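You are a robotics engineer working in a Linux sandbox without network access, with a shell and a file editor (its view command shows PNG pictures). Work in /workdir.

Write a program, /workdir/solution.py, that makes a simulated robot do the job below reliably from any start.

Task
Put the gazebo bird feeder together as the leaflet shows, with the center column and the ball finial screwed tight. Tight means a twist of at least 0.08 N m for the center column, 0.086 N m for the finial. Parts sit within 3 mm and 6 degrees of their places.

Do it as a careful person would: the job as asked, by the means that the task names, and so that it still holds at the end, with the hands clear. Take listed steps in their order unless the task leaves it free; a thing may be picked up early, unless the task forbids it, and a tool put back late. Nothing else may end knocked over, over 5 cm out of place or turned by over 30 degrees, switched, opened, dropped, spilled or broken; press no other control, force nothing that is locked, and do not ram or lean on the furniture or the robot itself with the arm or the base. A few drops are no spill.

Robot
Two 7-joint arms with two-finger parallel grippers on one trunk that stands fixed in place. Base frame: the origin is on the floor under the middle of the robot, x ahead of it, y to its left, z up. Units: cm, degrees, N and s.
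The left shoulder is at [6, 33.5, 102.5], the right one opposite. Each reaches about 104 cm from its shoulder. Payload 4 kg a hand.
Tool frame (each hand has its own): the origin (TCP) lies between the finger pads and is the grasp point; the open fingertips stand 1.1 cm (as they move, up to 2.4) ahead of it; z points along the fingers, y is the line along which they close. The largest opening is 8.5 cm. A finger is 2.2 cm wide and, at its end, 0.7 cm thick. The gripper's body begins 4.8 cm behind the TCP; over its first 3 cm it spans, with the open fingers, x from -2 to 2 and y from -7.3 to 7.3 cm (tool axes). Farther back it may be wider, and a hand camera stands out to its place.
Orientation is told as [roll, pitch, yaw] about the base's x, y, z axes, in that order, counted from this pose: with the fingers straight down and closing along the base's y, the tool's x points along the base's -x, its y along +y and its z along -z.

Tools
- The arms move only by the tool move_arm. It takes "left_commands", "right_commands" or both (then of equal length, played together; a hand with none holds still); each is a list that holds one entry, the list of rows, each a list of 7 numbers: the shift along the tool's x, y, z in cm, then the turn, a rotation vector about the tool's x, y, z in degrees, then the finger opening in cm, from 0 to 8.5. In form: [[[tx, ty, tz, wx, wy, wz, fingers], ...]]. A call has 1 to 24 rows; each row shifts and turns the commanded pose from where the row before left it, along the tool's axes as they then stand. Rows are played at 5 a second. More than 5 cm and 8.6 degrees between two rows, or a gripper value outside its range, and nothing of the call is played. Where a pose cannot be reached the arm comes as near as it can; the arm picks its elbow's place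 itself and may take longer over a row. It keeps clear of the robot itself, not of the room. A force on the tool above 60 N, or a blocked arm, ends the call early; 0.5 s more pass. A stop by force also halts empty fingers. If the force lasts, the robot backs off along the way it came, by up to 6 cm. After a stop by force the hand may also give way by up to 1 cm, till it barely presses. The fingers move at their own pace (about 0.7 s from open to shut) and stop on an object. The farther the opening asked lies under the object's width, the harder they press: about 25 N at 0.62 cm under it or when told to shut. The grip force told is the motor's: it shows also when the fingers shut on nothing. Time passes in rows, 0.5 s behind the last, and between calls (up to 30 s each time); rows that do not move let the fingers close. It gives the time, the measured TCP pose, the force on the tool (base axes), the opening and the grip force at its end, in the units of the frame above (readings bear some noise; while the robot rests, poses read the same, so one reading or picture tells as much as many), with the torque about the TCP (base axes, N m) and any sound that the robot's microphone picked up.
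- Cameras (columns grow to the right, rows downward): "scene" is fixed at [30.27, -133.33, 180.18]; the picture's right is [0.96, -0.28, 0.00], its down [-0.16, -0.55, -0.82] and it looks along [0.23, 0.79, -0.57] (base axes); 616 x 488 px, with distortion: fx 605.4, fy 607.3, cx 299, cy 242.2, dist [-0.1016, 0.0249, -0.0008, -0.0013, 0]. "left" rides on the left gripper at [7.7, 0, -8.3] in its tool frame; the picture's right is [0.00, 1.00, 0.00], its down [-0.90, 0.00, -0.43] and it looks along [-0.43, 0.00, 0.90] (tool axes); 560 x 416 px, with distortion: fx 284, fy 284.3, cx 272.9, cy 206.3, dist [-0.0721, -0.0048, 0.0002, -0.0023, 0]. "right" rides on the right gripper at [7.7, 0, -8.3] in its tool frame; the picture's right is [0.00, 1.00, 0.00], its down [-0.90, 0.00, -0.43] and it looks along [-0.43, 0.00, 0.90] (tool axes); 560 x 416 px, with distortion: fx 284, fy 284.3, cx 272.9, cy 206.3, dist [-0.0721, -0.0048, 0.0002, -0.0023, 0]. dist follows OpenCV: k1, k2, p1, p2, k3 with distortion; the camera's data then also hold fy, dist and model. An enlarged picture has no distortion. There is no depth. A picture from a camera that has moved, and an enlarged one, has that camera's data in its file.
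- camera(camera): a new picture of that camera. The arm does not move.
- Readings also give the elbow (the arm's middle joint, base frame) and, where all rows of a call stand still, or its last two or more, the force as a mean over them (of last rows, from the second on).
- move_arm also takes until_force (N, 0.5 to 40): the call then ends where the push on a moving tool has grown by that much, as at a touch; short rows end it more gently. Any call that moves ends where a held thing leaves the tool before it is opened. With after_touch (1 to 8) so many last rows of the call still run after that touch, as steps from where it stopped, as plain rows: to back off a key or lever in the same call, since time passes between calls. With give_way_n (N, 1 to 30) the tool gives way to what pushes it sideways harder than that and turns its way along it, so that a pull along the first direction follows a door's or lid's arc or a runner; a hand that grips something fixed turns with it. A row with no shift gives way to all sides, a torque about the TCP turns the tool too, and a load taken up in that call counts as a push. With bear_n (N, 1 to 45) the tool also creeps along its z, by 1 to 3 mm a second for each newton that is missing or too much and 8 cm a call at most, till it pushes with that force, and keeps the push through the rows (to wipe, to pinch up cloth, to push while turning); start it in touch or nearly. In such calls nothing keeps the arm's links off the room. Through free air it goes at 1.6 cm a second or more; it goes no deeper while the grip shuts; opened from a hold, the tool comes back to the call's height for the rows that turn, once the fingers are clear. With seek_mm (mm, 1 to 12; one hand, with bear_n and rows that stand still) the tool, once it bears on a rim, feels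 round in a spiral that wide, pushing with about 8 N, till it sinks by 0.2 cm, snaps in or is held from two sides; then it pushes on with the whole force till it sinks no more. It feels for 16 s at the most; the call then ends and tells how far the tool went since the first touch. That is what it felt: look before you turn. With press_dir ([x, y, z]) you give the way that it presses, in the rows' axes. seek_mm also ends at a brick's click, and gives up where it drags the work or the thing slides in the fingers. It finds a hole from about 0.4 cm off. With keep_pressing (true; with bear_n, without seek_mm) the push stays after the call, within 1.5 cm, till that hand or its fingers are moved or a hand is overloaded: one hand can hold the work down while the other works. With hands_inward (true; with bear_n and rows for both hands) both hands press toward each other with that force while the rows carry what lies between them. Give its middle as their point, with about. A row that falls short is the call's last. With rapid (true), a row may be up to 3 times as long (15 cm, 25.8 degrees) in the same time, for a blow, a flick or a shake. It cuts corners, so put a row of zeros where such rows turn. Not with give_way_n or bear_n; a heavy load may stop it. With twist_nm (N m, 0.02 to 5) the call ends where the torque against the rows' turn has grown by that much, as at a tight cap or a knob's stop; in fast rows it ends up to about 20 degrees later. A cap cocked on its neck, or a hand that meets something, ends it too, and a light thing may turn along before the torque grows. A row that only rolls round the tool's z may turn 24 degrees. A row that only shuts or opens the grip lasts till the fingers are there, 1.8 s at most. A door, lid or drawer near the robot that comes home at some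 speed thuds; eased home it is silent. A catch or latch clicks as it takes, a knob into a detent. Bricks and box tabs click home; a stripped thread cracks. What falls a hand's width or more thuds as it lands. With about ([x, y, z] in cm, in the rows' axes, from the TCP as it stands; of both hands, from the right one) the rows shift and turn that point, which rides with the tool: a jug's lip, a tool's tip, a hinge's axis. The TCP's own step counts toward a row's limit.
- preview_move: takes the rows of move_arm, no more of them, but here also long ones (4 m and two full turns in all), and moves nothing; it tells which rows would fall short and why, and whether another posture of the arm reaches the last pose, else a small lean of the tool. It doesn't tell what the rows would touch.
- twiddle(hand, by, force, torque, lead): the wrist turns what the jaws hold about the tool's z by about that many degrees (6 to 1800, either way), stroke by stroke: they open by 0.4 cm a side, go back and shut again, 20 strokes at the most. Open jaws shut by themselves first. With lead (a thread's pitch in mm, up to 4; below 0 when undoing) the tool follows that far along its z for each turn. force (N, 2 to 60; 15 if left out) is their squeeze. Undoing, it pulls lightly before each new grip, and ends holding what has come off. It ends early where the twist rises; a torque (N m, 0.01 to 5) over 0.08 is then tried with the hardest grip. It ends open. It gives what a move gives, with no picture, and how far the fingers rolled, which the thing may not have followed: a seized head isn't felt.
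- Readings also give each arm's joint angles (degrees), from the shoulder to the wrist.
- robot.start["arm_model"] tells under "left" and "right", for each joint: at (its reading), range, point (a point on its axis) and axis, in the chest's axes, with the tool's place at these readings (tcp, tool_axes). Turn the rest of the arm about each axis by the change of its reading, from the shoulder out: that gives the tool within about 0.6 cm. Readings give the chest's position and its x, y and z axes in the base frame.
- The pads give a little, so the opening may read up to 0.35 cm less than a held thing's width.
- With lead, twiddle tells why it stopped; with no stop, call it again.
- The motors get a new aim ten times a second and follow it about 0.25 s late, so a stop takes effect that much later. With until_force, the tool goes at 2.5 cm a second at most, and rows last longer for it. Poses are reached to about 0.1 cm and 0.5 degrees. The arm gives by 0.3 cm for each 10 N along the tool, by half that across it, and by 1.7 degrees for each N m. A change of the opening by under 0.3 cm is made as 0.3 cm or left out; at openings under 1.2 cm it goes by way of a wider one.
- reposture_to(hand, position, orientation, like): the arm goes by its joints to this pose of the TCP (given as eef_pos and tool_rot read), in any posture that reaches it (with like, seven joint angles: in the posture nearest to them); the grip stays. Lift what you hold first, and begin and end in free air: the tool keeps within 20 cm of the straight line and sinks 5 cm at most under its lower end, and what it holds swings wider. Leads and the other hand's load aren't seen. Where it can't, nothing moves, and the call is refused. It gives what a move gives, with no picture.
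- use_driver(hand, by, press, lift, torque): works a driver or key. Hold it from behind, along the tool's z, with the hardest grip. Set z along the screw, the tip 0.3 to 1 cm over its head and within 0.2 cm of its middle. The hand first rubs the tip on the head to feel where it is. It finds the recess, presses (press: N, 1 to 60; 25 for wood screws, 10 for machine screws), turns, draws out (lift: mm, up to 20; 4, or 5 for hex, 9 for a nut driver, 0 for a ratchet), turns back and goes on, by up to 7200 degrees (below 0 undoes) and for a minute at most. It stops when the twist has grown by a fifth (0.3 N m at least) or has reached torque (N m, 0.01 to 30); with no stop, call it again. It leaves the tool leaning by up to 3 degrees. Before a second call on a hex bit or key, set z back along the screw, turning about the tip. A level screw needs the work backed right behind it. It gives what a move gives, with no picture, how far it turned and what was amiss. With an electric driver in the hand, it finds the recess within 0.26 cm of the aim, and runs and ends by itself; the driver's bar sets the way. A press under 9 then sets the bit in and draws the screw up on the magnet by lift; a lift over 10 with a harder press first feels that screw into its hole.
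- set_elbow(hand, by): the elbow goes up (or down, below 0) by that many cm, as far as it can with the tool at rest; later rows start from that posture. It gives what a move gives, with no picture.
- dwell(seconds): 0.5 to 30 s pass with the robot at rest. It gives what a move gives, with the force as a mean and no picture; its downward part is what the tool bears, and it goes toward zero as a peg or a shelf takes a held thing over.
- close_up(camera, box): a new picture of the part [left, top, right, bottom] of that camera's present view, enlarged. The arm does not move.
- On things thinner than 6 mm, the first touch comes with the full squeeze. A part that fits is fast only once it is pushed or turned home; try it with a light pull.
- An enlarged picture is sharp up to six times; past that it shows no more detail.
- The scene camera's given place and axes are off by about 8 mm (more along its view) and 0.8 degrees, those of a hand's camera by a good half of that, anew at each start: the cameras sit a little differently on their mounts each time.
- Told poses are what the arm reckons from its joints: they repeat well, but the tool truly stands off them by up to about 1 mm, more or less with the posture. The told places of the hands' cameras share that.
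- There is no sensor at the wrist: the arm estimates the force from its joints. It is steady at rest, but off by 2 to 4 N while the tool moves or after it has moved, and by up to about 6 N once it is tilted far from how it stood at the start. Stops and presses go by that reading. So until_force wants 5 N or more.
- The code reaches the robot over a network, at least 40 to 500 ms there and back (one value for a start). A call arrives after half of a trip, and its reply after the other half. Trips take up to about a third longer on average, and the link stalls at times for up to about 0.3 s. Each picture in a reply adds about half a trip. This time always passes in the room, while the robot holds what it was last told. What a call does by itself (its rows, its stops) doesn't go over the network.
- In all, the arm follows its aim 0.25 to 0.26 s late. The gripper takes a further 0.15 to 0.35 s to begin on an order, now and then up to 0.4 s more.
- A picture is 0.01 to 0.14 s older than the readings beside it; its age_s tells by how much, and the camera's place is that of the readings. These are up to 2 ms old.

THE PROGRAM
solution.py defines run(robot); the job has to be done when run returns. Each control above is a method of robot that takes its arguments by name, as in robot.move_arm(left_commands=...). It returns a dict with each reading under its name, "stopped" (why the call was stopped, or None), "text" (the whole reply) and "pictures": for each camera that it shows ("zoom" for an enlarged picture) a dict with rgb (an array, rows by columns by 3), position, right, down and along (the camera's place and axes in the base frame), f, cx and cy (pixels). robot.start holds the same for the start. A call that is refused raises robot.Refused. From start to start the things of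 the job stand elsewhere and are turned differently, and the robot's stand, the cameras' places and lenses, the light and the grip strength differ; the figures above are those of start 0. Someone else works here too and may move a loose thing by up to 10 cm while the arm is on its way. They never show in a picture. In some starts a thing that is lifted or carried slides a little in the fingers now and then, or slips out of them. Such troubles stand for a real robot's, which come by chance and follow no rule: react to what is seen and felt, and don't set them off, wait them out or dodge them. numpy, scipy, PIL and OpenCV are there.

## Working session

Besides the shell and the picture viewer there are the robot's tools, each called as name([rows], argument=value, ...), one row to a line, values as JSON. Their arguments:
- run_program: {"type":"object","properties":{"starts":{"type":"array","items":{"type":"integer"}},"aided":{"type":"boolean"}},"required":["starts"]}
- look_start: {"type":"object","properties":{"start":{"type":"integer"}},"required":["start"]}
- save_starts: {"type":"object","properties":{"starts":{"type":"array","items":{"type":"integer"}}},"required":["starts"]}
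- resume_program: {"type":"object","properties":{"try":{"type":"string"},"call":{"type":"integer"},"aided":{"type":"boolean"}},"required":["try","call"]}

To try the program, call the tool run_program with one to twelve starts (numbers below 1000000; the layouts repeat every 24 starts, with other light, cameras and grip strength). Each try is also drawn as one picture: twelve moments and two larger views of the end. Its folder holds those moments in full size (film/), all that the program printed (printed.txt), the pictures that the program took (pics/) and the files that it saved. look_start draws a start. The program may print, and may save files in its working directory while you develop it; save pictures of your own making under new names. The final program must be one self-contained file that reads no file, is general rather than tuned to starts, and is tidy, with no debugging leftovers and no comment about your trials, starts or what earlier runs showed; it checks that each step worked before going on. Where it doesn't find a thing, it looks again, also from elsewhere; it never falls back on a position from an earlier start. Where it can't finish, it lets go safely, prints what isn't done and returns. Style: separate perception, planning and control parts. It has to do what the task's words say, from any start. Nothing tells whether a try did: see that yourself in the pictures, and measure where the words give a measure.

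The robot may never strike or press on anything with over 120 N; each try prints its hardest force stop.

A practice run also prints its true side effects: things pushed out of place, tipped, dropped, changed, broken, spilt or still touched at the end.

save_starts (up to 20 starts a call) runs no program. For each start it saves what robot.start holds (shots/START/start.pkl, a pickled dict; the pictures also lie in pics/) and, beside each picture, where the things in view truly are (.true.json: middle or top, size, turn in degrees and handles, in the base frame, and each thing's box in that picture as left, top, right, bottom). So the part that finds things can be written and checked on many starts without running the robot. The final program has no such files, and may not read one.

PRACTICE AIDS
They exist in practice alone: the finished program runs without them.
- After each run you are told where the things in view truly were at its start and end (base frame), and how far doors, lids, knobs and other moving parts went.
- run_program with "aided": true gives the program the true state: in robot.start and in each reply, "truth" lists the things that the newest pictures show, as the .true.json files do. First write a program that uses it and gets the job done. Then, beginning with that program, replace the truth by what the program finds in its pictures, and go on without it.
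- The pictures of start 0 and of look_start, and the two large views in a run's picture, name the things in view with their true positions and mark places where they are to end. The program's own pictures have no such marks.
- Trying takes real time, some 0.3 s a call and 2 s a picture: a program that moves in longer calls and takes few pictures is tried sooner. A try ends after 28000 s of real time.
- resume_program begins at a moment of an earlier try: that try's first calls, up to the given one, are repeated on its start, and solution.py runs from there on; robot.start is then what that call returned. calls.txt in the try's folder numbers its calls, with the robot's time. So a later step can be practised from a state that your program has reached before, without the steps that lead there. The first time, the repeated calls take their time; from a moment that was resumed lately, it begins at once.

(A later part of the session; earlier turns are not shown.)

run_program(starts=[210,205,214,208,201,207,204,193])

```text
start 210: the program ran to its end; ended at 1768 s after 894 calls; force stops 0; side effects: none; picture: runs/056_start210/film.png
truly, at the start (base frame, cm): feeder base middle [74.4, 14.5, 75.3], turned -74.0 degrees; gazebo post middle [54.0, 40.5, 80.0], turned -89.0 degrees; gazebo post middle [54.1, 36.1, 80.0], turned -89.0 degrees; gazebo post middle [54.2, 31.7, 80.0], turned -89.0 degrees; shingle roof middle [74.8, 47.4, 78.7], turned 105.0 degrees; gazebo post middle [58.2, 40.5, 80.0], turned -89.0 degrees; gazebo post middle [58.3, 36.1, 80.0], turned -89.0 degrees; gazebo post middle [58.4, 31.7, 80.0], turned -89.0 degrees; eave ring middle [82.0, -28.8, 74.7], turned 175.0 degrees; seed tube middle [68.8, -4.4, 78.8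], turned 167.0 degrees; gazebo railing middle [55.0, -2.3, 77.3], turned -90.0 degrees; gazebo railing middle [55.0, -8.5, 77.3], turned -90.0 degrees; gazebo railing middle [55.0, -14.7, 77.3], turned -90.0 degrees; gazebo railing middle [59.4, -2.3, 77.3], turned -90.0 degrees; gazebo railing middle [59.4, -8.5, 77.3], turned -90.0 degrees; gazebo railing middle [59.4, -14.7, 77.3], turned -90.0 degrees
truly, at the end (base frame, cm): feeder base middle [64.2, 15.0, 75.3], turned -142.0 degrees; gazebo post middle [63.3, 22.1, 80.6], turned -7.0 degrees; gazebo post middle [57.6, 17.8, 80.6], turned -23.0 degrees; gazebo post middle [65.1, 7.9, 80.6], turned -23.0 degrees; shingle roof middle [64.3, 14.9, 90.1], turned 157.0 degrees; gazebo post middle [69.9, 19.3, 80.6], turned 37.0 degrees; gazebo post middle [58.5, 10.6, 80.6], turned -22.0 degrees; gazebo post middle [70.8, 12.2, 80.6], turned -38.0 degrees; eave ring middle [64.2, 14.9, 85.5], turned -83.0 degrees; seed tube middle [64.3, 15.0, 80.0], turned -117.0 degrees; gazebo railing middle [60.4, 19.9, 77.9], turned 38.0 degrees; gazebo railing middle [58.1, 14.1, 77.9], turned 98.0 degrees; gazebo railing middle [70.4, 15.9, 77.9], turned 98.0 degrees; gazebo railing middle [66.6, 20.8, 77.9], turned -22.0 degrees; gazebo railing middle [68.1, 10.1, 77.9], turned -142.0 degrees; gazebo railing middle [61.9, 9.2, 77.9], turned -22.0 degrees
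The bird feeder is put together.

start 205: the program ran to its end; ended at 1896 s after 929 calls; force stops 0; side effects: none; picture: runs/056_start205/film.png
truly, at the start (base frame, cm): feeder base middle [70.3, 3.8, 75.3], turned -173.0 degrees; gazebo post middle [56.0, 30.8, 80.0], turned -86.0 degrees; gazebo post middle [56.2, 26.4, 80.0], turned -86.0 degrees; gazebo post middle [56.5, 22.0, 80.0], turned -86.0 degrees; shingle roof middle [78.1, 28.3, 78.7], turned -84.0 degrees; gazebo post middle [60.2, 31.0, 80.0], turned -86.0 degrees; gazebo post middle [60.4, 26.6, 80.0], turned -86.0 degrees; gazebo post middle [60.7, 22.2, 80.0], turned -86.0 degrees; eave ring middle [96.3, -26.6, 74.7], turned 60.0 degrees; seed tube middle [78.9, -15.5, 78.8], turned 141.0 degrees; gazebo railing middle [52.7, -15.7, 77.3], turned -81.0 degrees; gazebo railing middle [53.6, -21.9, 77.3], turned -81.0 degrees; gazebo railing middle [54.6, -28.0, 77.3], turned -81.0 degrees; gazebo railing middle [57.0, -15.1, 77.3], turned -81.0 degrees; gazebo railing middle [58.0, -21.2, 77.3], turned -81.0 degrees; gazebo railing middle [58.9, -27.3, 77.3], turned -81.0 degrees
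truly, at the end (base frame, cm): feeder base middle [62.3, 1.3, 75.3], turned 131.0 degrees; gazebo post middle [55.2, 0.0, 80.6], turned 11.0 degrees; gazebo post middle [67.0, -4.1, 80.6], turned 10.0 degrees; gazebo post middle [60.0, -5.4, 80.6], turned 11.0 degrees; shingle roof middle [62.2, 1.3, 90.1], turned 11.0 degrees; gazebo post middle [69.4, 2.7, 80.6], turned -34.0 degrees; gazebo post middle [57.5, 6.8, 80.6], turned 26.0 degrees; gazebo post middle [64.6, 8.1, 80.6], turned -4.0 degrees; eave ring middle [62.2, 1.4, 85.5], turned 131.0 degrees; seed tube middle [62.2, 1.3, 80.0], turned -101.0 degrees; gazebo railing middle [57.6, -2.9, 77.9], turned 131.0 degrees; gazebo railing middle [68.2, -0.6, 77.9], turned 71.0 degrees; gazebo railing middle [63.5, -4.8, 77.9], turned 12.0 degrees; gazebo railing middle [66.9, 5.5, 77.9], turned 131.0 degrees; gazebo railing middle [61.0, 7.4, 77.9], turned 11.0 degrees; gazebo railing middle [56.3, 3.3, 77.9], turned -109.0 degrees
The bird feeder is put together.

start 214: the program ran to its end; ended at 1946 s after 971 calls; force stops 0; side effects: none; picture: runs/056_start214/film.png
truly, at the start (base frame, cm): feeder base middle [65.9, 6.5, 75.3], turned -5.0 degrees; gazebo post middle [55.6, 30.2, 80.0], turned -70.0 degrees; gazebo post middle [57.1, 26.0, 80.0], turned -70.0 degrees; gazebo post middle [58.6, 21.9, 80.0], turned -70.0 degrees; shingle roof middle [81.5, 38.0, 78.7], turned -119.0 degrees; gazebo post middle [59.6, 31.6, 80.0], turned -70.0 degrees; gazebo post middle [61.1, 27.4, 80.0], turned -70.0 degrees; gazebo post middle [62.5, 23.3, 80.0], turned -70.0 degrees; eave ring middle [79.6, -32.7, 74.7], turned -131.0 degrees; seed tube middle [70.5, -9.6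, 78.8], turned 28.0 degrees; gazebo railing middle [54.3, -13.0, 77.3], turned -95.0 degrees; gazebo railing middle [53.8, -19.2, 77.3], turned -95.0 degrees; gazebo railing middle [53.3, -25.4, 77.3], turned -95.0 degrees; gazebo railing middle [58.7, -13.4, 77.3], turned -95.0 degrees; gazebo railing middle [58.2, -19.6, 77.3], turned -95.0 degrees; gazebo railing middle [57.7, -25.8, 77.3], turned -95.0 degrees
truly, at the end (base frame, cm): feeder base middle [63.1, 4.0, 75.3], turned 79.0 degrees; gazebo post middle [64.5, 11.1, 80.6], turned 169.0 degrees; gazebo post middle [57.7, 8.7, 80.6], turned -161.0 degrees; gazebo post middle [61.7, -3.1, 80.6], turned -177.0 degrees; shingle roof middle [63.1, 4.0, 90.1], turned 139.0 degrees; gazebo post middle [56.3, 1.6, 80.6], turned 154.0 degrees; gazebo post middle [69.9, 6.3, 80.6], turned -161.0 degrees; gazebo post middle [68.5, -0.8, 80.6], turned -161.0 degrees; eave ring middle [63.2, 4.0, 85.5], turned -161.0 degrees; seed tube middle [63.1, 4.0, 80.0], turned -43.0 degrees; gazebo railing middle [57.0, 5.1, 77.9], turned 79.0 degrees; gazebo railing middle [61.0, 9.8, 77.9], turned -161.0 degrees; gazebo railing middle [69.3, 2.9, 77.9], turned 80.0 degrees; gazebo railing middle [65.3, -1.9, 77.9], turned -161.0 degrees; gazebo railing middle [67.1, 8.7, 77.9], turned -41.0 degrees; gazebo railing middle [59.1, -0.8, 77.9], turned -40.0 degrees
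Looking again, as the fingers did not close on the eave ring.
The bird feeder is put together.

start 208: the program ran to its end; ended at 1841 s after 961 calls; force stops 0; side effects: none; picture: runs/056_start208/film.png
truly, at the start (base frame, cm): feeder base middle [77.1, 9.9, 75.3], turned -11.0 degrees; gazebo post middle [54.7, 33.1, 80.0], turned -90.0 degrees; gazebo post middle [54.7, 28.7, 80.0], turned -90.0 degrees; gazebo post middle [54.6, 24.3, 80.0], turned -90.0 degrees; shingle roof middle [73.4, 37.9, 78.7], turned 97.0 degrees; gazebo post middle [58.9, 33.1, 80.0], turned -90.0 degrees; gazebo post middle [58.9, 28.7, 80.0], turned -90.0 degrees; gazebo post middle [58.8, 24.3, 80.0], turned -90.0 degrees; eave ring middle [75.1, -31.7, 74.7], turned -97.0 degrees; seed tube middle [70.3, -8.6, 78.8], turned 168.0 degrees; gazebo railing middle [52.3, -8.8, 77.3], turned -88.0 degrees; gazebo railing middle [52.5, -15.0, 77.3], turned -88.0 degrees; gazebo railing middle [52.7, -21.2, 77.3], turned -88.0 degrees; gazebo railing middle [56.7, -8.7, 77.3], turned -88.0 degrees; gazebo railing middle [56.9, -14.9, 77.3], turned -88.0 degrees; gazebo railing middle [57.1, -21.1, 77.3], turned -88.0 degrees
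truly, at the end (base frame, cm): feeder base middle [61.5, 6.9, 75.3], turned 55.0 degrees; gazebo post middle [65.6, 12.9, 80.6], turned 132.0 degrees; gazebo post middle [58.5, 13.4, 80.6], turned 160.0 degrees; gazebo post middle [57.4, 1.0, 80.6], turned 145.0 degrees; shingle roof middle [61.6, 6.9, 90.1], turned -5.0 degrees; gazebo post middle [54.3, 7.5, 80.6], turned 130.0 degrees; gazebo post middle [68.7, 6.2, 80.6], turned 175.0 degrees; gazebo post middle [64.6, 0.3, 80.6], turned -155.0 degrees; eave ring middle [61.6, 6.9, 85.5], turned 175.0 degrees; seed tube middle [61.5, 6.8, 80.0], turned 31.0 degrees; gazebo railing middle [56.4, 10.4, 77.9], turned -125.0 degrees; gazebo railing middle [66.7, 3.3, 77.9], turned -125.0 degrees; gazebo railing middle [55.9, 4.2, 77.9], turned 115.0 degrees; gazebo railing middle [62.0, 13.1, 77.9], turned -5.0 degrees; gazebo railing middle [67.1, 9.6, 77.9], turned 115.0 degrees; gazebo railing middle [61.1, 0.6, 77.9], turned 175.0 degrees
The bird feeder is put together.

start 201: the program ran to its end; ended at 1768 s after 897 calls; force stops 0; side effects: none; picture: runs/056_start201/film.png
truly, at the start (base frame, cm): feeder base middle [79.9, -5.3, 75.3], turned 178.0 degrees; gazebo post middle [56.4, 7.9, 80.0], turned -83.0 degrees; gazebo post middle [56.9, 3.5, 80.0], turned -83.0 degrees; gazebo post middle [57.5, -0.9, 80.0], turned -83.0 degrees; shingle roof middle [68.6, 32.1, 78.7], turned 72.0 degrees; gazebo post middle [60.5, 8.4, 80.0], turned -83.0 degrees; gazebo post middle [61.1, 4.0, 80.0], turned -83.0 degrees; gazebo post middle [61.7, -0.3, 80.0], turned -83.0 degrees; eave ring middle [78.8, -41.9, 74.7], turned 68.0 degrees; seed tube middle [73.7, -21.9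, 78.8], turned 103.0 degrees; gazebo railing middle [58.8, -22.9, 77.3], turned -85.0 degrees; gazebo railing middle [59.3, -29.1, 77.3], turned -85.0 degrees; gazebo railing middle [59.8, -35.3, 77.3], turned -85.0 degrees; gazebo railing middle [63.2, -22.6, 77.3], turned -85.0 degrees; gazebo railing middle [63.7, -28.8, 77.3], turned -85.0 degrees; gazebo railing middle [64.2, -34.9, 77.3], turned -85.0 degrees
truly, at the end (base frame, cm): feeder base middle [73.5, -11.9, 75.3], turned 122.0 degrees; gazebo post middle [69.7, -5.7, 80.6], turned 76.0 degrees; gazebo post middle [77.2, -18.0, 80.6], turned 17.0 degrees; gazebo post middle [70.1, -18.2, 80.6], turned 31.0 degrees; shingle roof middle [73.5, -11.8, 90.1], turned -118.0 degrees; gazebo post middle [66.3, -12.1, 80.6], turned 62.0 degrees; gazebo post middle [80.7, -11.7, 80.6], turned 2.0 degrees; gazebo post middle [76.9, -5.5, 80.6], turned 16.0 degrees; eave ring middle [73.5, -11.9, 85.5], turned -178.0 degrees; seed tube middle [73.4, -11.9, 80.0], turned -137.0 degrees; gazebo railing middle [68.0, -9.0, 77.9], turned 62.0 degrees; gazebo railing middle [73.2, -5.6, 77.9], turned 2.0 degrees; gazebo railing middle [73.7, -18.1, 77.9], turned 2.0 degrees; gazebo railing middle [78.8, -8.5, 77.9], turned 122.0 degrees; gazebo railing middle [68.2, -15.2, 77.9], turned 122.0 degrees; gazebo railing middle [79.0, -14.8, 77.9], turned 62.0 degrees
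The bird feeder is put together.

start 207: the program ran to its end; ended at 1961 s after 953 calls; force stops 0; side effects: none; picture: runs/056_start207/film.png
truly, at the start (base frame, cm): feeder base middle [73.8, 4.7, 75.3], turned 174.0 degrees; gazebo post middle [54.3, 30.4, 80.0], turned -87.0 degrees; gazebo post middle [54.6, 26.0, 80.0], turned -87.0 degrees; gazebo post middle [54.8, 21.6, 80.0], turned -87.0 degrees; shingle roof middle [76.3, 31.9, 78.7], turned 21.0 degrees; gazebo post middle [58.5, 30.6, 80.0], turned -87.0 degrees; gazebo post middle [58.8, 26.2, 80.0], turned -87.0 degrees; gazebo post middle [59.0, 21.9, 80.0], turned -87.0 degrees; eave ring middle [62.3, -37.4, 74.7], turned 9.0 degrees; seed tube middle [80.2, -11.4, 78.8], turned 21.0 degrees; gazebo railing middle [54.5, -9.6, 77.3], turned -99.0 degrees; gazebo railing middle [53.4, -15.8, 77.3], turned -99.0 degrees; gazebo railing middle [52.4, -21.9, 77.3], turned -99.0 degrees; gazebo railing middle [58.8, -10.4, 77.3], turned -99.0 degrees; gazebo railing middle [57.8, -16.5, 77.3], turned -99.0 degrees; gazebo railing middle [56.8, -22.6, 77.3], turned -99.0 degrees
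truly, at the end (base frame, cm): feeder base middle [60.3, 3.4, 75.3], turned -108.0 degrees; gazebo post middle [58.1, -3.4, 80.6], turned 147.0 degrees; gazebo post middle [62.6, 10.3, 80.6], turned 147.0 degrees; gazebo post middle [53.2, 1.9, 80.6], turned 116.0 degrees; shingle roof middle [60.2, 3.4, 90.1], turned -48.0 degrees; gazebo post middle [55.4, 8.8, 80.6], turned 117.0 degrees; gazebo post middle [65.1, -1.9, 80.6], turned 131.0 degrees; gazebo post middle [67.3, 4.9, 80.6], turned 147.0 degrees; eave ring middle [60.3, 3.5, 85.5], turned -108.0 degrees; seed tube middle [60.3, 3.3, 80.0], turned -86.0 degrees; gazebo railing middle [66.3, 1.5, 77.9], turned -107.0 degrees; gazebo railing middle [54.3, 5.3, 77.9], turned -108.0 degrees; gazebo railing middle [61.7, -2.7, 77.9], turned 12.0 degrees; gazebo railing middle [59.0, 9.5, 77.9], turned 12.0 degrees; gazebo railing middle [64.9, 7.6, 77.9], turned 132.0 degrees; gazebo railing middle [55.7, -0.8, 77.9], turned 132.0 degrees
Looking again, as the seed tube is not where it was.
The bird feeder is put together.

start 204: the program ran to its end; ended at 1864 s after 884 calls; force stops 0; side effects: none; picture: runs/056_start204/film.png
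truly, at the start (base frame, cm): feeder base middle [68.0, 4.2, 75.3], turned -96.0 degrees; gazebo post middle [52.1, 31.6, 80.0], turned -89.0 degrees; gazebo post middle [52.2, 27.2, 80.0], turned -89.0 degrees; gazebo post middle [52.3, 22.8, 80.0], turned -89.0 degrees; shingle roof middle [78.3, 39.2, 78.7], turned 102.0 degrees; gazebo post middle [56.3, 31.7, 80.0], turned -89.0 degrees; gazebo post middle [56.4, 27.3, 80.0], turned -89.0 degrees; gazebo post middle [56.5, 22.9, 80.0], turned -89.0 degrees; eave ring middle [78.4, -36.4, 74.7], turned -101.0 degrees; seed tube middle [85.0, -1.7, 78.8], turned 100.0 degrees; gazebo railing middle [54.6, -14.8, 77.3], turned -67.0 degrees; gazebo railing middle [57.0, -20.5, 77.3], turned -67.0 degrees; gazebo railing middle [59.5, -26.2, 77.3], turned -67.0 degrees; gazebo railing middle [58.6, -13.0, 77.3], turned -67.0 degrees; gazebo railing middle [61.1, -18.7, 77.3], turned -67.0 degrees; gazebo railing middle [63.5, -24.4, 77.3], turned -67.0 degrees
truly, at the end (base frame, cm): feeder base middle [62.0, 1.3, 75.3], turned 134.0 degrees; gazebo post middle [63.9, 8.2, 80.6], turned 179.0 degrees; gazebo post middle [57.0, 6.5, 80.6], turned 119.0 degrees; gazebo post middle [55.0, -0.5, 80.6], turned 149.0 degrees; shingle roof middle [61.9, 1.3, 90.1], turned -46.0 degrees; gazebo post middle [68.9, 3.1, 80.6], turned 164.0 degrees; gazebo post middle [67.0, -3.9, 80.6], turned 134.0 degrees; gazebo post middle [60.0, -5.6, 80.6], turned 164.0 degrees; eave ring middle [62.0, 1.4, 85.5], turned -166.0 degrees; seed tube middle [62.0, 1.3, 80.0], turned 12.0 degrees; gazebo railing middle [57.5, -3.1, 77.9], turned 134.0 degrees; gazebo railing middle [60.4, 7.4, 77.9], turned -166.0 degrees; gazebo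 railing middle [55.9, 3.0, 77.9], turned -105.0 degrees; gazebo railing middle [63.6, -4.8, 77.9], turned -165.0 degrees; gazebo railing middle [68.0, -0.4, 77.9], turned -105.0 degrees; gazebo railing middle [66.5, 5.7, 77.9], turned 134.0 degrees
The bird feeder is put together.

start 193: the program ran to its end; ended at 1798 s after 934 calls; force stops 0; side effects: none; picture: runs/056_start193/film.png
truly, at the start (base frame, cm): feeder base middle [76.0, -10.3, 75.3], turned -173.0 degrees; gazebo post middle [53.2, 19.4, 80.0], turned -93.0 degrees; gazebo post middle [52.9, 15.0, 80.0], turned -93.0 degrees; gazebo post middle [52.7, 10.6, 80.0], turned -93.0 degrees; shingle roof middle [76.3, 20.5, 78.7], turned 20.0 degrees; gazebo post middle [57.4, 19.1, 80.0], turned -93.0 degrees; gazebo post middle [57.1, 14.7, 80.0], turned -93.0 degrees; gazebo post middle [56.9, 10.3, 80.0], turned -93.0 degrees; eave ring middle [68.3, -48.5, 74.7], turned -15.0 degrees; seed tube middle [70.2, -33.7, 78.8], turned -8.0 degrees; gazebo railing middle [55.9, -17.2, 77.3], turned -103.0 degrees; gazebo railing middle [54.6, -23.2, 77.3], turned -103.0 degrees; gazebo railing middle [53.2, -29.3, 77.3], turned -103.0 degrees; gazebo railing middle [60.2, -18.2, 77.3], turned -103.0 degrees; gazebo railing middle [58.9, -24.2, 77.3], turned -103.0 degrees; gazebo railing middle [57.5, -30.3, 77.3], turned -103.0 degrees
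truly, at the end (base frame, cm): feeder base middle [67.4, -3.0, 75.3], turned -163.0 degrees; gazebo post middle [62.1, 1.9, 80.6], turned 151.0 degrees; gazebo post middle [72.5, -8.0, 80.6], turned 167.0 degrees; gazebo post middle [69.0, 4.0, 80.6], turned 136.0 degrees; shingle roof middle [67.3, -3.0, 90.1], turned -103.0 degrees; gazebo post middle [60.5, -5.1, 80.6], turned 106.0 degrees; gazebo post middle [65.7, -10.0, 80.6], turned 152.0 degrees; gazebo post middle [74.3, -1.0, 80.6], turned 121.0 degrees; eave ring middle [67.4, -3.0, 85.5], turned -104.0 degrees; seed tube middle [67.3, -3.1, 80.0], turned 164.0 degrees; gazebo railing middle [69.2, -9.0, 77.9], turned -163.0 degrees; gazebo railing middle [61.3, -1.6, 77.9], turned 77.0 degrees; gazebo railing middle [71.6, 1.5, 77.9], turned 137.0 degrees; gazebo railing middle [65.5, 2.9, 77.9], turned 17.0 degrees; gazebo railing middle [63.1, -7.6, 77.9], turned -43.0 degrees; gazebo railing middle [73.4, -4.4, 77.9], turned 77.0 degrees
The bird feeder is put together.
```

```bash
cd /workdir; ls runs | tail -12; grep 'INSPECT finial\|INSPECT center' runs/056_*/log.txt | cut -c1-220; grep -B3 -A30 'did not close' runs/056_start214/log.txt | cut -c1-200 | head -80
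```

```text
055_start186
055_start187
055_start189
055_start191
056_start193
056_start201
056_start204
056_start205
056_start207
056_start208
056_start210
056_start214
runs/056_start193/log.txt:  INSPECT center column [0.025, -0.009, 0.51] [-0.3  0.  -0.1]
runs/056_start193/log.txt:  INSPECT center column [0.02, -0.032, 0.221] [-0.3  0.  -0. ]
runs/056_start193/log.txt:  INSPECT center column [0.041, 0.01, 0.085] [-0.2 -0.1  0.6]
runs/056_start193/log.txt:  INSPECT center column [0.054, 0.029, 0.087] [-0.2 -0.1  0.5]
runs/056_start193/log.txt:  INSPECT center column [0.021, 0.043, 0.086] [-0.1 -0.1 -0.4]
runs/056_start193/log.txt:  INSPECT finial [0.014, 0.011, 0.568] [-0.   0.   0.8]
runs/056_start193/log.txt:  INSPECT finial [0.018, 0.012, 0.391] [-0.  -0.  -0.7]
runs/056_start193/log.txt:  INSPECT finial [0.019, 0.015, 0.225] [-0.  -0.1  0. ]
runs/056_start193/log.txt:  INSPECT finial [0.0, 0.012, 0.118] [-0.1  0.3  0.3]
runs/056_start193/log.txt:  INSPECT finial [0.007, 0.042, 0.045] [-0.1  0.2 -0.3]
runs/056_start193/log.txt:  INSPECT finial [0.013, 0.072, 0.011] [-0.1  0.2 -0.6]
runs/056_start193/log.txt:  INSPECT finial [0.052, 0.078, 0.039] [-0.2  0.3 -0.1]
runs/056_start201/log.txt:  INSPECT center column [0.008, 0.011, 0.493] [ 0.  -0.1 -0.2]
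runs/056_start201/log.txt:  INSPECT center column [-0.02, -0.016, 0.19] [-0.   0.  -0.9]
runs/056_start201/log.txt:  INSPECT center column [0.017, -0.014, 0.084] [-0.1 -0.1  0.7]
runs/056_start201/log.txt:  INSPECT center column [0.015, 0.004, 0.084] [ 0.1 -0.1 -0.2]
runs/056_start201/log.txt:  INSPECT center column [0.008, -0.017, 0.07] [-0.1 -0.1  0.7]
runs/056_start201/log.txt:  INSPECT finial [0.031, 0.039, 0.659] [ 0.1 -0.   0.6]
runs/056_start201/log.txt:  INSPECT finial [-0.003, 0.036, 0.488] [ 0.1  0.4 -0. ]
runs/056_start201/log.txt:  INSPECT finial [0.025, 0.044, 0.286] [0.2 0.1 0.8]
runs/056_start201/log.txt:  INSPECT finial [0.071, -0.017, 0.109] [-0.2 -0.1  0.1]
runs/056_start201/log.txt:  INSPECT finial [-0.074, -0.004, 0.097] [0.  0.3 0.2]
runs/056_start201/log.txt:  INSPECT finial [-0.113, -0.051, 0.112] [-0.1  0.2  1.1]
runs/056_start201/log.txt:  INSPECT finial [-0.074, -0.005, 0.069] [ 0.5 -0.1 -0.5]
runs/056_start204/log.txt:  INSPECT center column [-0.024, 0.012, 0.421] [-0.1  0.   0.1]
runs/056_start204/log.txt:  INSPECT center column [0.023, 0.02, 0.129] [-0.  -0.1 -0. ]
runs/056_start204/log.txt:  INSPECT center column [0.033, 0.075, -0.025] [ 0.1 -0.1  0.2]
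runs/056_start204/log.txt:  INSPECT center column [-0.005, 0.009, -0.02] [-0.1 -0.   0.3]
runs/056_start204/log.txt:  INSPECT center column [-0.022, -0.008, -0.0] [-0.2 -0.   0.3]
runs/056_start204/log.txt:  INSPECT finial [-0.047, 0.034, 0.652] [-0.1 -0.4  0.5]
runs/056_start204/log.txt:  INSPECT finial [-0.056, 0.01, 0.462] [-0.5  0.   0. ]
runs/056_start204/log.txt:  INSPECT finial [-0.044, 0.007, 0.27] [ 0.  -0.3  0.2]
runs/056_start204/log.txt:  INSPECT finial [-0.025, 0.014, 0.113] [-0.5 -0.2  1. ]
runs/056_start204/log.txt:  INSPECT finial [0.081, -0.003, 0.102] [ 0.1 -0.1  0.6]
runs/056_start204/log.txt:  INSPECT finial [0.051, 0.045, 0.121] [ 0.1 -0.1 -0.9]
runs/056_start205/log.txt:  INSPECT center column [0.005, 0.017, 0.516] [ 0.1 -0.1 -0.3]
runs/056_start205/log.txt:  INSPECT center column [-0.022, -0.017, 0.246] [ 0.  -0.1  0.4]
runs/056_start205/log.txt:  INSPECT center column [0.006, 0.009, 0.121] [ 0.1 -0.1 -0.6]
runs/056_start205/log.txt:  INSPECT center column [-0.035, -0.035, 0.104] [0.1 0.  0.5]
runs/056_start205/log.txt:  INSPECT center column [-0.022, -0.041, 0.096] [ 0.1  0.1 -0.4]
runs/056_start205/log.txt:  INSPECT finial [0.001, -0.032, 0.673] [-0.2  0.  -1. ]
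runs/056_start205/log.txt:  INSPECT finial [0.022, -0.037, 0.509] [-0.3 -0.3  0.6]
runs/056_start205/log.txt:  INSPECT finial [0.014, -0.036, 0.307] [0.  0.  0.7]
runs/056_start205/log.txt:  INSPECT finial [0.0, -0.031, 0.144] [-0.2  0.1  0.9]
runs/056_start205/log.txt:  INSPECT finial [0.022, -0.025, 0.145] [-0.2  0.1 -0.7]
runs/056_start205/log.txt:  INSPECT finial [-0.04, 0.035, 0.155] [ 0.  -0.5  0.5]
runs/056_start205/log.txt:  INSPECT finial [-0.039, -0.009, 0.129] [-0.2 -0.7  0.4]
runs/056_start207/log.txt:  INSPECT center column [0.005, -0.0, 0.396] [-0.2  0.1  0.3]
runs/056_start207/log.txt:  INSPECT center column [0.051, 0.047, 0.11] [-0.1 -0.1 -0. ]
runs/056_start207/log.txt:  INSPECT center column [0.006, 0.004, 0.022] [-0.1  0.  -0.4]
runs/056_start207/log.txt:  INSPECT center column [-0.016, -0.018, 0.02] [-0.2  0.1  0.9]
runs/056_start207/log.txt:  INSPECT center column [0.0, -0.01, 0.021] [-0.2  0.1  0. ]
runs/056_start207/log.txt:  INSPECT finial [0.02, 0.005, 0.638] [-0.3 -0.2 -1. ]
runs/056_start207/log.txt:  INSPECT finial [-0.003, -0.016, 0.447] [-0.2  0.1  0.4]
runs/056_start207/log.txt:  INSPECT finial [-0.017, -0.035, 0.232] [ 0.3 -0.3 -1.4]
runs/056_start207/log.txt:  INSPECT finial [-0.021, -0.011, 0.151] [ 0.2 -0.1  0.4]
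runs/056_start207/log.txt:  INSPECT finial [0.011, -0.062, 0.055] [0.2 0.1 0.2]
runs/056_start207/log.txt:  INSPECT finial [0.05, -0.047, 0.067] [0. 0. 1.]
runs/056_start207/log.txt:  INSPECT finial [0.047, -0.065, 0.122] [-0.2  0.1 -0.1]
runs/056_start208/log.txt:  INSPECT center column [-0.002, -0.0, 0.548] [ 0.1 -0.2  0.1]
runs/056_start208/log.txt:  INSPECT center column [0.018, 0.01, 0.286] [ 0.2 -0.3 -0.5]
runs/056_start208/log.txt:  INSPECT center column [-0.027, 0.001, 0.137] [ 0.1 -0.2  0.3]
runs/056_start208/log.txt:  INSPECT center column [0.057, 0.003, 0.143] [-0.  -0.5 -0.4]
runs/056_start208/log.txt:  INSPECT center column [-0.013, 0.008, 0.139] [-0.  -0.2 -0.5]
runs/056_start208/log.txt:  INSPECT finial [-0.084, -0.017, 0.641] [-0.1  0.1  1.3]
runs/056_start208/log.txt:  INSPECT finial [-0.062, 0.002, 0.455] [ 0.1 -0.3 -0.4]
runs/056_start208/log.txt:  INSPECT finial [-0.072, -0.006, 0.28] [-0.   0.  -0.1]
runs/056_start208/log.txt:  INSPECT finial [-0.097, -0.012, 0.095] [-0.2  0.1  0.1]
runs/056_start208/log.txt:  INSPECT finial [-0.101, 0.026, 0.129] [ 0.1 -0.3  0.5]
runs/056_start208/log.txt:  INSPECT finial [-0.005, 0.077, 0.118] [-0.1 -0.3  0. ]
runs/056_start208/log.txt:  INSPECT finial [-0.021, 0.047, 0.127] [ 0.  -0.4  0.5]
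runs/056_start210/log.txt:  INSPECT center column [-0.068, -0.018, 0.496] [0.1 0.1 0.3]
runs/056_start210/log.txt:  INSPECT center column [-0.023, 0.041, 0.238] [ 0.3 -0.1  0.1]
runs/056_start210/log.txt:  INSPECT center column [-0.064, -0.024, 0.074] [ 0.1  0.1 -0. ]
runs/056_start210/log.txt:  INSPECT center column [-0.034, 0.005, 0.096] [ 0.2 -0.  -0.4]
runs/056_start210/log.txt:  INSPECT center column [-0.012, 0.022, 0.062] [ 0.2 -0.  -0.4]
runs/056_start210/log.txt:  INSPECT finial [0.011, 0.053, 0.633] [0.  0.1 1.4]
runs/056_start210/log.txt:  INSPECT finial [0.016, 0.046, 0.449] [ 0.1 -0.1 -1.3]
runs/056_start210/log.txt:  INSPECT finial [0.018, 0.04, 0.267] [-0.  -0.   0.4]
runs/056_start210/log.txt:  INSPECT finial [0.029, 0.012, 0.108] [ 0.1  0.1 -0.6]
runs/056_start210/log.txt:  INSPECT finial [0.022, -0.042, 0.118] [ 0.1 -0.   0.6]
runs/056_start210/log.txt:  INSPECT finial [-0.024, 0.024, 0.099] [ 0.1 -0.1 -0.4]
runs/056_start214/log.txt:  INSPECT center column [-0.017, 0.012, 0.437] [ 0.1  0.1 -0. ]
runs/056_start214/log.txt:  INSPECT center column [0.009, 0.013, 0.167] [ 0.1  0.  -0.5]
runs/056_start214/log.txt:  INSPECT center column [-0.012, 0.003, 0.03] [ 0.   0.1 -0.6]
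runs/056_start214/log.txt:  INSPECT center column [-0.009, 0.003, 0.008] [0.1 0.1 0.3]
runs/056_start214/log.txt:  INSPECT center column [-0.009, 0.039, 0.003] [0.1 0.1 0.3]
runs/056_start214/log.txt:  INSPECT finial [0.024, -0.102, 0.594] [-0.3 -0.1  0.2]
runs/056_start214/log.txt:  INSPECT finial [0.027, -0.083, 0.414] [-0.2 -0.2 -0.8]
runs/056_start214/log.txt:  INSPECT finial [0.036, -0.09, 0.22] [-0.  -0.1 -0.1]
runs/056_start214/log.txt:  INSPECT finial [0.027, -0.087, 0.148] [-0.2 -0.2 -1. ]
runs/056_start214/log.txt:  INSPECT finial [0.031, -0.072, 0.059] [0.  0.1 0.3]
runs/056_start214/log.txt:  INSPECT finial [0.022, 0.009, 0.04] [-0.1 -0.1  0.4]
runs/056_start214/log.txt:  INSPECT finial [0.03, -0.068, 0.045] [0.  0.1 0.7]
653    r 5r [ 72.94 -32.6   77.13] -71/30.0/-0.3 F [ 1. -2. -2.] Tz -0.08 g 3.89 0 q [ 20  64  14  60  21  56 -96] t 1287.6  
654    r 1r [ 73.03 -32.65  76.68] -71/30.0/-0.3 F [ 1. -3. -3.] Tz -0.03 g 3.89 0 q [ 19  64  14  60  21  56 -96] t 1288.5  
655    r 1r [ 73.   -32.63  76.71] -71/30.0/-0.3 F [-0. -3. -2.] Tz -0.04 g 1.76 0 q [ 19  64  14  61  21  55 -96] t 1289.8  
!!! MISHAP the fingers did not close on the eave ring | call 655
# recover | call 655 real 1477
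656    r 1r [ 73.   -32.64  76.7 ] -71/30.0/-0.3 F [-0. -3. -2.] Tz -0.03 g 3.89 0 q [ 19  64  14  61  21  55 -96] t 1291.1  
657    r 8r [ 71.87 -29.31  82.86] -71/30.0/-0.3 F [ 1. -3. -3.] Tz -0.3 g 3.89 0 q [ 23  59  14  60  21  62 -96] t 1293.5  
658    r 13r [ 71.78 -29.46 103.93] -71/29.9/-0.3 F [ 0. -1. -2.] Tz -0.23 g 3.89 0 q [ 21  50  14  39  19  89 -82] t 1296.8  
659    r 7r [ 60.91 -33.72 106.92] -93/2.2/5.6 F [ 1. -2. -1.] Tz -0.05 g 3.89 0 q [  4  29   7  64  -1  82 -91] t 1299.1  
660    r 7r [ 49.98 -37.94 110.01] -115/-25.0/0.0 F [ 1.  2. -2.] Tz -0.08 g 3.89 0 q [-17  15   9  84 -28  82 -85] t 1301.2  
661    r 1r [ 50.01 -37.94 110.  ] -115/-25.0/0.0 F [ 1.  2. -2.] Tz -0.09 g 8.53 0 q [-17  15   9  84 -28  82 -85] t 1302.8  
662    l 1r [ 50.04  38.08 109.99] 115/-25.0/0.1 F [ 2.  1. -1.] Tz -0.21 g 8.53 0 q [-14  15  13  84 -29  83 -84] t 1303.7  
663    l 9r [ 64.1   16.   101.96] 85/5.0/0.1 F [ 0.  2. -0.] Tz -0.25 g 8.53 0 q [  21   45    7   44    0   92 -102] t 1306.2  
664    look l 271.6
665    l 13r [ 57.92  16.04 111.97] 0/27.1/0.2 F [0. 1. 0.] Tz -0.08 g 8.53 0 q [ 18  14  -8  82  16  59 -31] t 1309.8  
666    look l 271.6
667    l 20r [ 60.03   9.95 102.07] -135/5.1/0.0 F [ 0.  1. -0.] Tz -0.11 g 8.53 0 q [  8  46 -34  48  19  93 102] t 1314.7  
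668    look l 271.6
669    l 19r [ 49.88  38.03 109.95] 0/0.0/-0.4 F [ 0.  0. -1.] Tz -0.06 g 8.53 0 q [-12  18  -7  75   2  87   5] t 1319.5  
670    l 7r [ 49.97  37.94 109.94] 38/-7.6/-5.9 F [ 1.  2. -1.] Tz -0.17 g 8.53 0 q [-13  21   0  72  -9  92 -25] t 1321.6  
671    l 7r [ 49.98  38.13 109.97] 77/-17.5/-6.3 F [ 2.  0. -1.] Tz -0.26 g 8.53 0 q [-15  20   7  76 -20  90 -54] t 1323.7  
672    l 7r [ 50.01  37.99 109.97] 115/-25.1/0.2 F [ 1.  1. -1.] Tz -0.27 g 8.53 0 q [-14  15  13  84 -29  83 -84] t 1325.8  
673    r 9r [ 64.   -16.   101.91] -85/5.4/-0.1 F [ 2.  1. -1.] Tz -0.07 g 8.53 0 q [  21   45    6   44    1   92 -102] t 1328.2  
674    look r 271.6
675    r 13r [ 57.96 -16.1  112.02] -0/27.1/0.0 F [ 0.  1. -3.] Tz -0.2 g 8.53 0 q [ 17  14  -9  82  16  59 -31] t 1331.8  
676    look r 271.6
677    r 19r [ 59.98  -9.96 102.02] 135/5.0/-0.2 F [ 3.  1. -0.] Tz 0.15 g 8.53 0 q [  7  46 -37  48  21  92 101] t 1336.6  
678    look r 271.6
679    r 19r [ 49.94 -37.96 110.06] -0/-0.2/-0.1 F [ 1. -0. -1.] Tz -0.18 g 8.53 0 q [-12  18  -7  75   2  88   4] t 1341.3  
680    r 7r [ 49.88 -37.94 110.  ] -39/-7.6/6.0 F [ 1. -2. -2.] Tz 0.01 g 8.53 0 q [-13  21  -1  72  -8  92 -26] t 1343.4  
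681    r 7r [ 50.01 -38.04 110.02] -77/-17.4/5.9 F [ 0.  0. -2.] Tz 0.06 g 8.53 0 q [-15  20   6  75 -20  90 -54] t 1345.5  
682    r 7r [ 50.01 -37.93 109.99] -115/-24.9/-0.3 F [ 1.  2. -2.] Tz 0.02 g 8.53 0 q [-15  15  12  84 -28  83 -84] t 1347.7  
# take_stock | call 682 real 1509
  confirm leaflet [94.8  -5.12 74.18] yaw -0.3 lean [-0. -0.] 1.00/470 
```

```bash
cd /workdir; cat mk.sh; cat dev/ends.py; python3 dev/ends.py 056; ls -la m1.png; diff -r src /tmp/src_056 && echo same
```

```text
#!/bin/bash
# mk.sh -> final; mk.sh dev [extra.py]
cd /workdir; cat src/[0-9]*.py > solution.py
[ "$1" = dev ] && cat dev/tail.py $2 >> solution.py
python3 -m py_compile solution.py && wc -l solution.py
# ends.py batch : last film frame of each run, cropped
import sys,glob
from PIL import Image,ImageDraw
ims=[]
for d in sorted(glob.glob(f'/workdir/runs/{sys.argv[1]}_*')):
    m=Image.open(d+'/film.png').convert('RGB'); W,H=m.size
    f=sorted(glob.glob(d+'/film/11_*'))
    if f: m=Image.open(f[0]).convert('RGB')
    W,H=m.size; m=m.crop((int(W*.3),int(H*.2),int(W*.85),int(H*.8))).resize((400,346),Image.LANCZOS); ImageDraw.Draw(m).text((4,4),d[14:],fill=(255,0,0)); ims.append(m)
o=Image.new('RGB',(1600,346*((len(ims)+3)//4)))
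for i,m in enumerate(ims): o.paste(m,(i%4*400,i//4*346))
o.save('/workdir/m1.png')
-rw-r--r-- 1 agent agent 1151389 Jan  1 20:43 m1.png
same
```

View /workdir/m1.png

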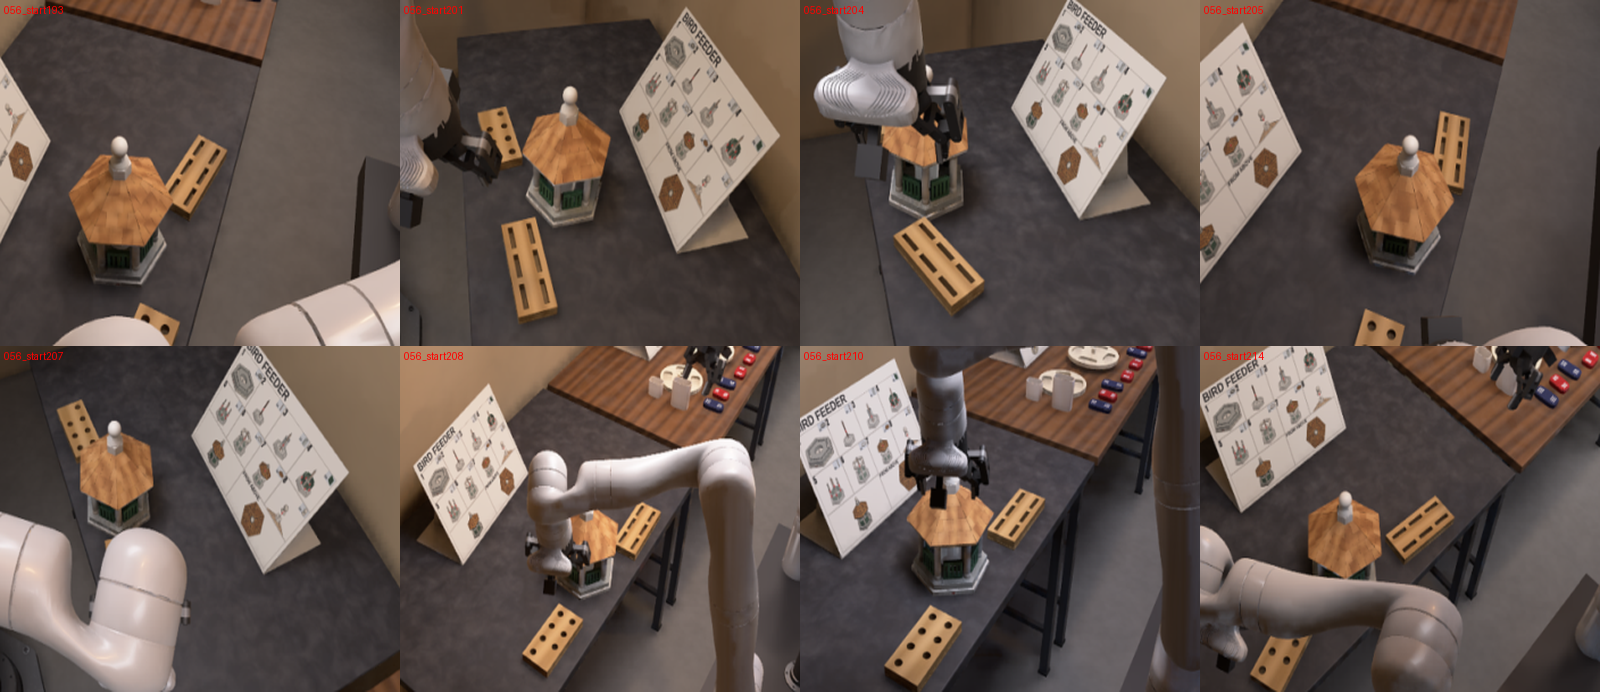

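```bash
cd /workdir; grep -n 'eave' runs/056_start214/log.txt | cut -c1-200 | head -30; ls runs/056_start214 | head -30; grep -n -i 'moved\|someone' runs/056_start214/*.txt | head
```

```text
40:  confirm eave ring [ 79.61 -32.88  73.99] yaw 49.1 lean [0. 0.] 0.77/956 
41:  find eave ring [ 79.61 -32.88  73.99] yaw 49.1 lean [0. 0.] 0.7700312174817898 
51:  confirm eave ring [ 79.62 -32.7   73.96] yaw 49.3 lean [-0. -0.] 0.93/963 
52:  find eave ring [ 79.62 -32.7   73.96] yaw 49.3 lean [-0. -0.] 0.9256198347107438 
72:  confirm eave ring [ 79.62 -32.71  73.95] yaw 49.3 lean [0. 0.] 0.93/963 
73:  find eave ring [ 79.62 -32.71  73.95] yaw 49.3 lean [0. 0.] 0.9256198347107438 
886:# fit_part eave ring | call 643 real 1463
887:# approach right eave ring [ 79.62 -32.71  73.95] yaw 49.3 lean [0. 0.] pick -71/30.0/-0.0 place [59.9  -1.66 87.53] -13/30.0/0.0 cost 1.4 | call 643 real 1464
896:  track eave ring [ 79.61 -32.68  73.94] yaw 49.2 lean [0. 0.] moved [-0.01  0.03 -0.01] [-0.  0. -0.] sup ['1.00/228'] 
901:!!! MISHAP the fingers did not close on the eave ring | call 655
936:  confirm eave ring [ 79.47 -32.71  73.95] yaw 48.8 lean [0. 0.] 0.04/969 
938:  confirm eave ring [ 83.21 -37.31  73.97] yaw 51.8 lean [-0.  0.] 0.93/710 
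939:  find eave ring [ 83.21 -37.31  73.97] yaw 51.8 lean [-0.  0.] 0.9230769230769231 
940:# fit_part eave ring | call 682 real 1512
941:# approach right eave ring [ 83.21 -37.31  73.97] yaw 51.8 lean [-0.  0.] pick 52/37.0/-0.0 place [57.97  0.05 87.49] 107/37.0/0.0 cost 1.4 | call 682 real 1513
949:  track eave ring [ 83.24 -37.37  73.96] yaw 51.7 lean [-0.  0.] moved [ 0.03 -0.06 -0.01] [ 0.   0.  -0.1] sup ['1.00/237'] 
965:  track eave ring [63.37  3.96 97.97] yaw 106.4 lean [-0.1  0.3] moved [0.06 0.01 0.02] [-0.1  0.1 -0.2] sup ['0.99/193', '0.98/257'] 
971:  track eave ring [63.31  3.93 86.68] yaw 106.9 lean [0.1 0.2] moved [-0.    0.03  0.02] [-0.1  0.   0.1] sup ['0.99/182', '0.99/246'] 
975:  TRY eave ring [0.02 0.07 0.09] 0.2 [-0.2  0.1] True
982:  track eave ring [63.38  3.93 84.72] yaw -13.1 lean [-0.1  0. ] moved [ 0.01  0.03 -0.09] [-0.1 -0.1  0. ] sup ['0.97/223', '0.98/274'] 
983:  INSPECT eave ring [0.006, 0.035, -0.0] [-0.1 -0.1  0. ]
calls.txt
film
film.png
log.txt
pics
printed.txt
s0036.pkl
s0072.pkl
s0096.pkl
s0204.pkl
s0241.pkl
s0280.pkl
s0321.pkl
s0365.pkl
s0393.pkl
s0424.pkl
s0469.pkl
s0505.pkl
s0538.pkl
s0564.pkl
s0591.pkl
s0615.pkl
s0643.pkl
s0655.pkl
s0682.pkl
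s0713.pkl
s0749.pkl
s0797.pkl
solution.py
v0018.pkl
runs/056_start214/log.txt:87:  track finial [88.32  4.25 75.77] yaw 20.4 lean [ 19.9 -53.6] moved [-0.08 -0.12 -0.01] [ 0.   0.  -0.1] sup ['0.79/57'] 
runs/056_start214/log.txt:99:  track finial [ 68.05 -20.31  79.34] yaw 2.5 lean [  0.  -57.1] moved [ 0.01 -0.02  0.01] [ 0.2 -0.   0.2] sup ['0.77/44', '0.85/34'] 
runs/056_start214/log.txt:111:  track base [65.95  6.56 73.97] yaw 54.8 lean [ 0. -0.] moved [0.05 0.03 0.02] [-0. -0.  0.] sup ['0.99/404'] 
runs/056_start214/log.txt:128:  track post rack [59.09 26.81 74.03] yaw -70.4 lean [ 0. -0.] moved [-0.06 -0.05  0.01] [ 0.  0. -0.] sup ['0.96/274'] 
runs/056_start214/log.txt:140:  track base [63.72  4.47 73.96] yaw 39.7 lean [ 0. -0.] moved [-0.18 -0.06  0.  ] [ 0.   0.  -0.1] sup ['0.96/324', '0.91/516'] 
runs/056_start214/log.txt:141:  track center column [63.95  4.66 78.51] yaw -65.4 lean [ 0.  -0.4] moved [-0.06 -0.02 -0.02] [-0.   0.2  0. ] sup ['0.96/55', '0.98/101'] 
runs/056_start214/log.txt:146:  track base [63.71  4.46 73.95] yaw 39.7 lean [ 0. -0.] moved [-0.01 -0.01 -0.01] [ 0.  0. -0.] sup ['0.95/327', '0.91/515'] 
runs/056_start214/log.txt:147:  track center column [63.64  4.64 76.98] yaw -65.4 lean [ 0.1 -0.3] moved [-0.03  0.    0.02] [0. 0. 0.] sup ['0.98/52', '0.98/100'] 
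runs/056_start214/log.txt:160:  track base [63.67  4.46 73.93] yaw 39.5 lean [ 0. -0.] moved [-0.04 -0.   -0.02] [ 0.   0.  -0.1] sup ['0.96/421', '0.92/515'] 
runs/056_start214/log.txt:201:  track base [63.47  4.44 73.92] yaw 27.0 lean [ 0. -0.] moved [-0.2  -0.01 -0.01] [  0.    0.  -12.6] sup ['0.94/416', '0.93/517'] 
```

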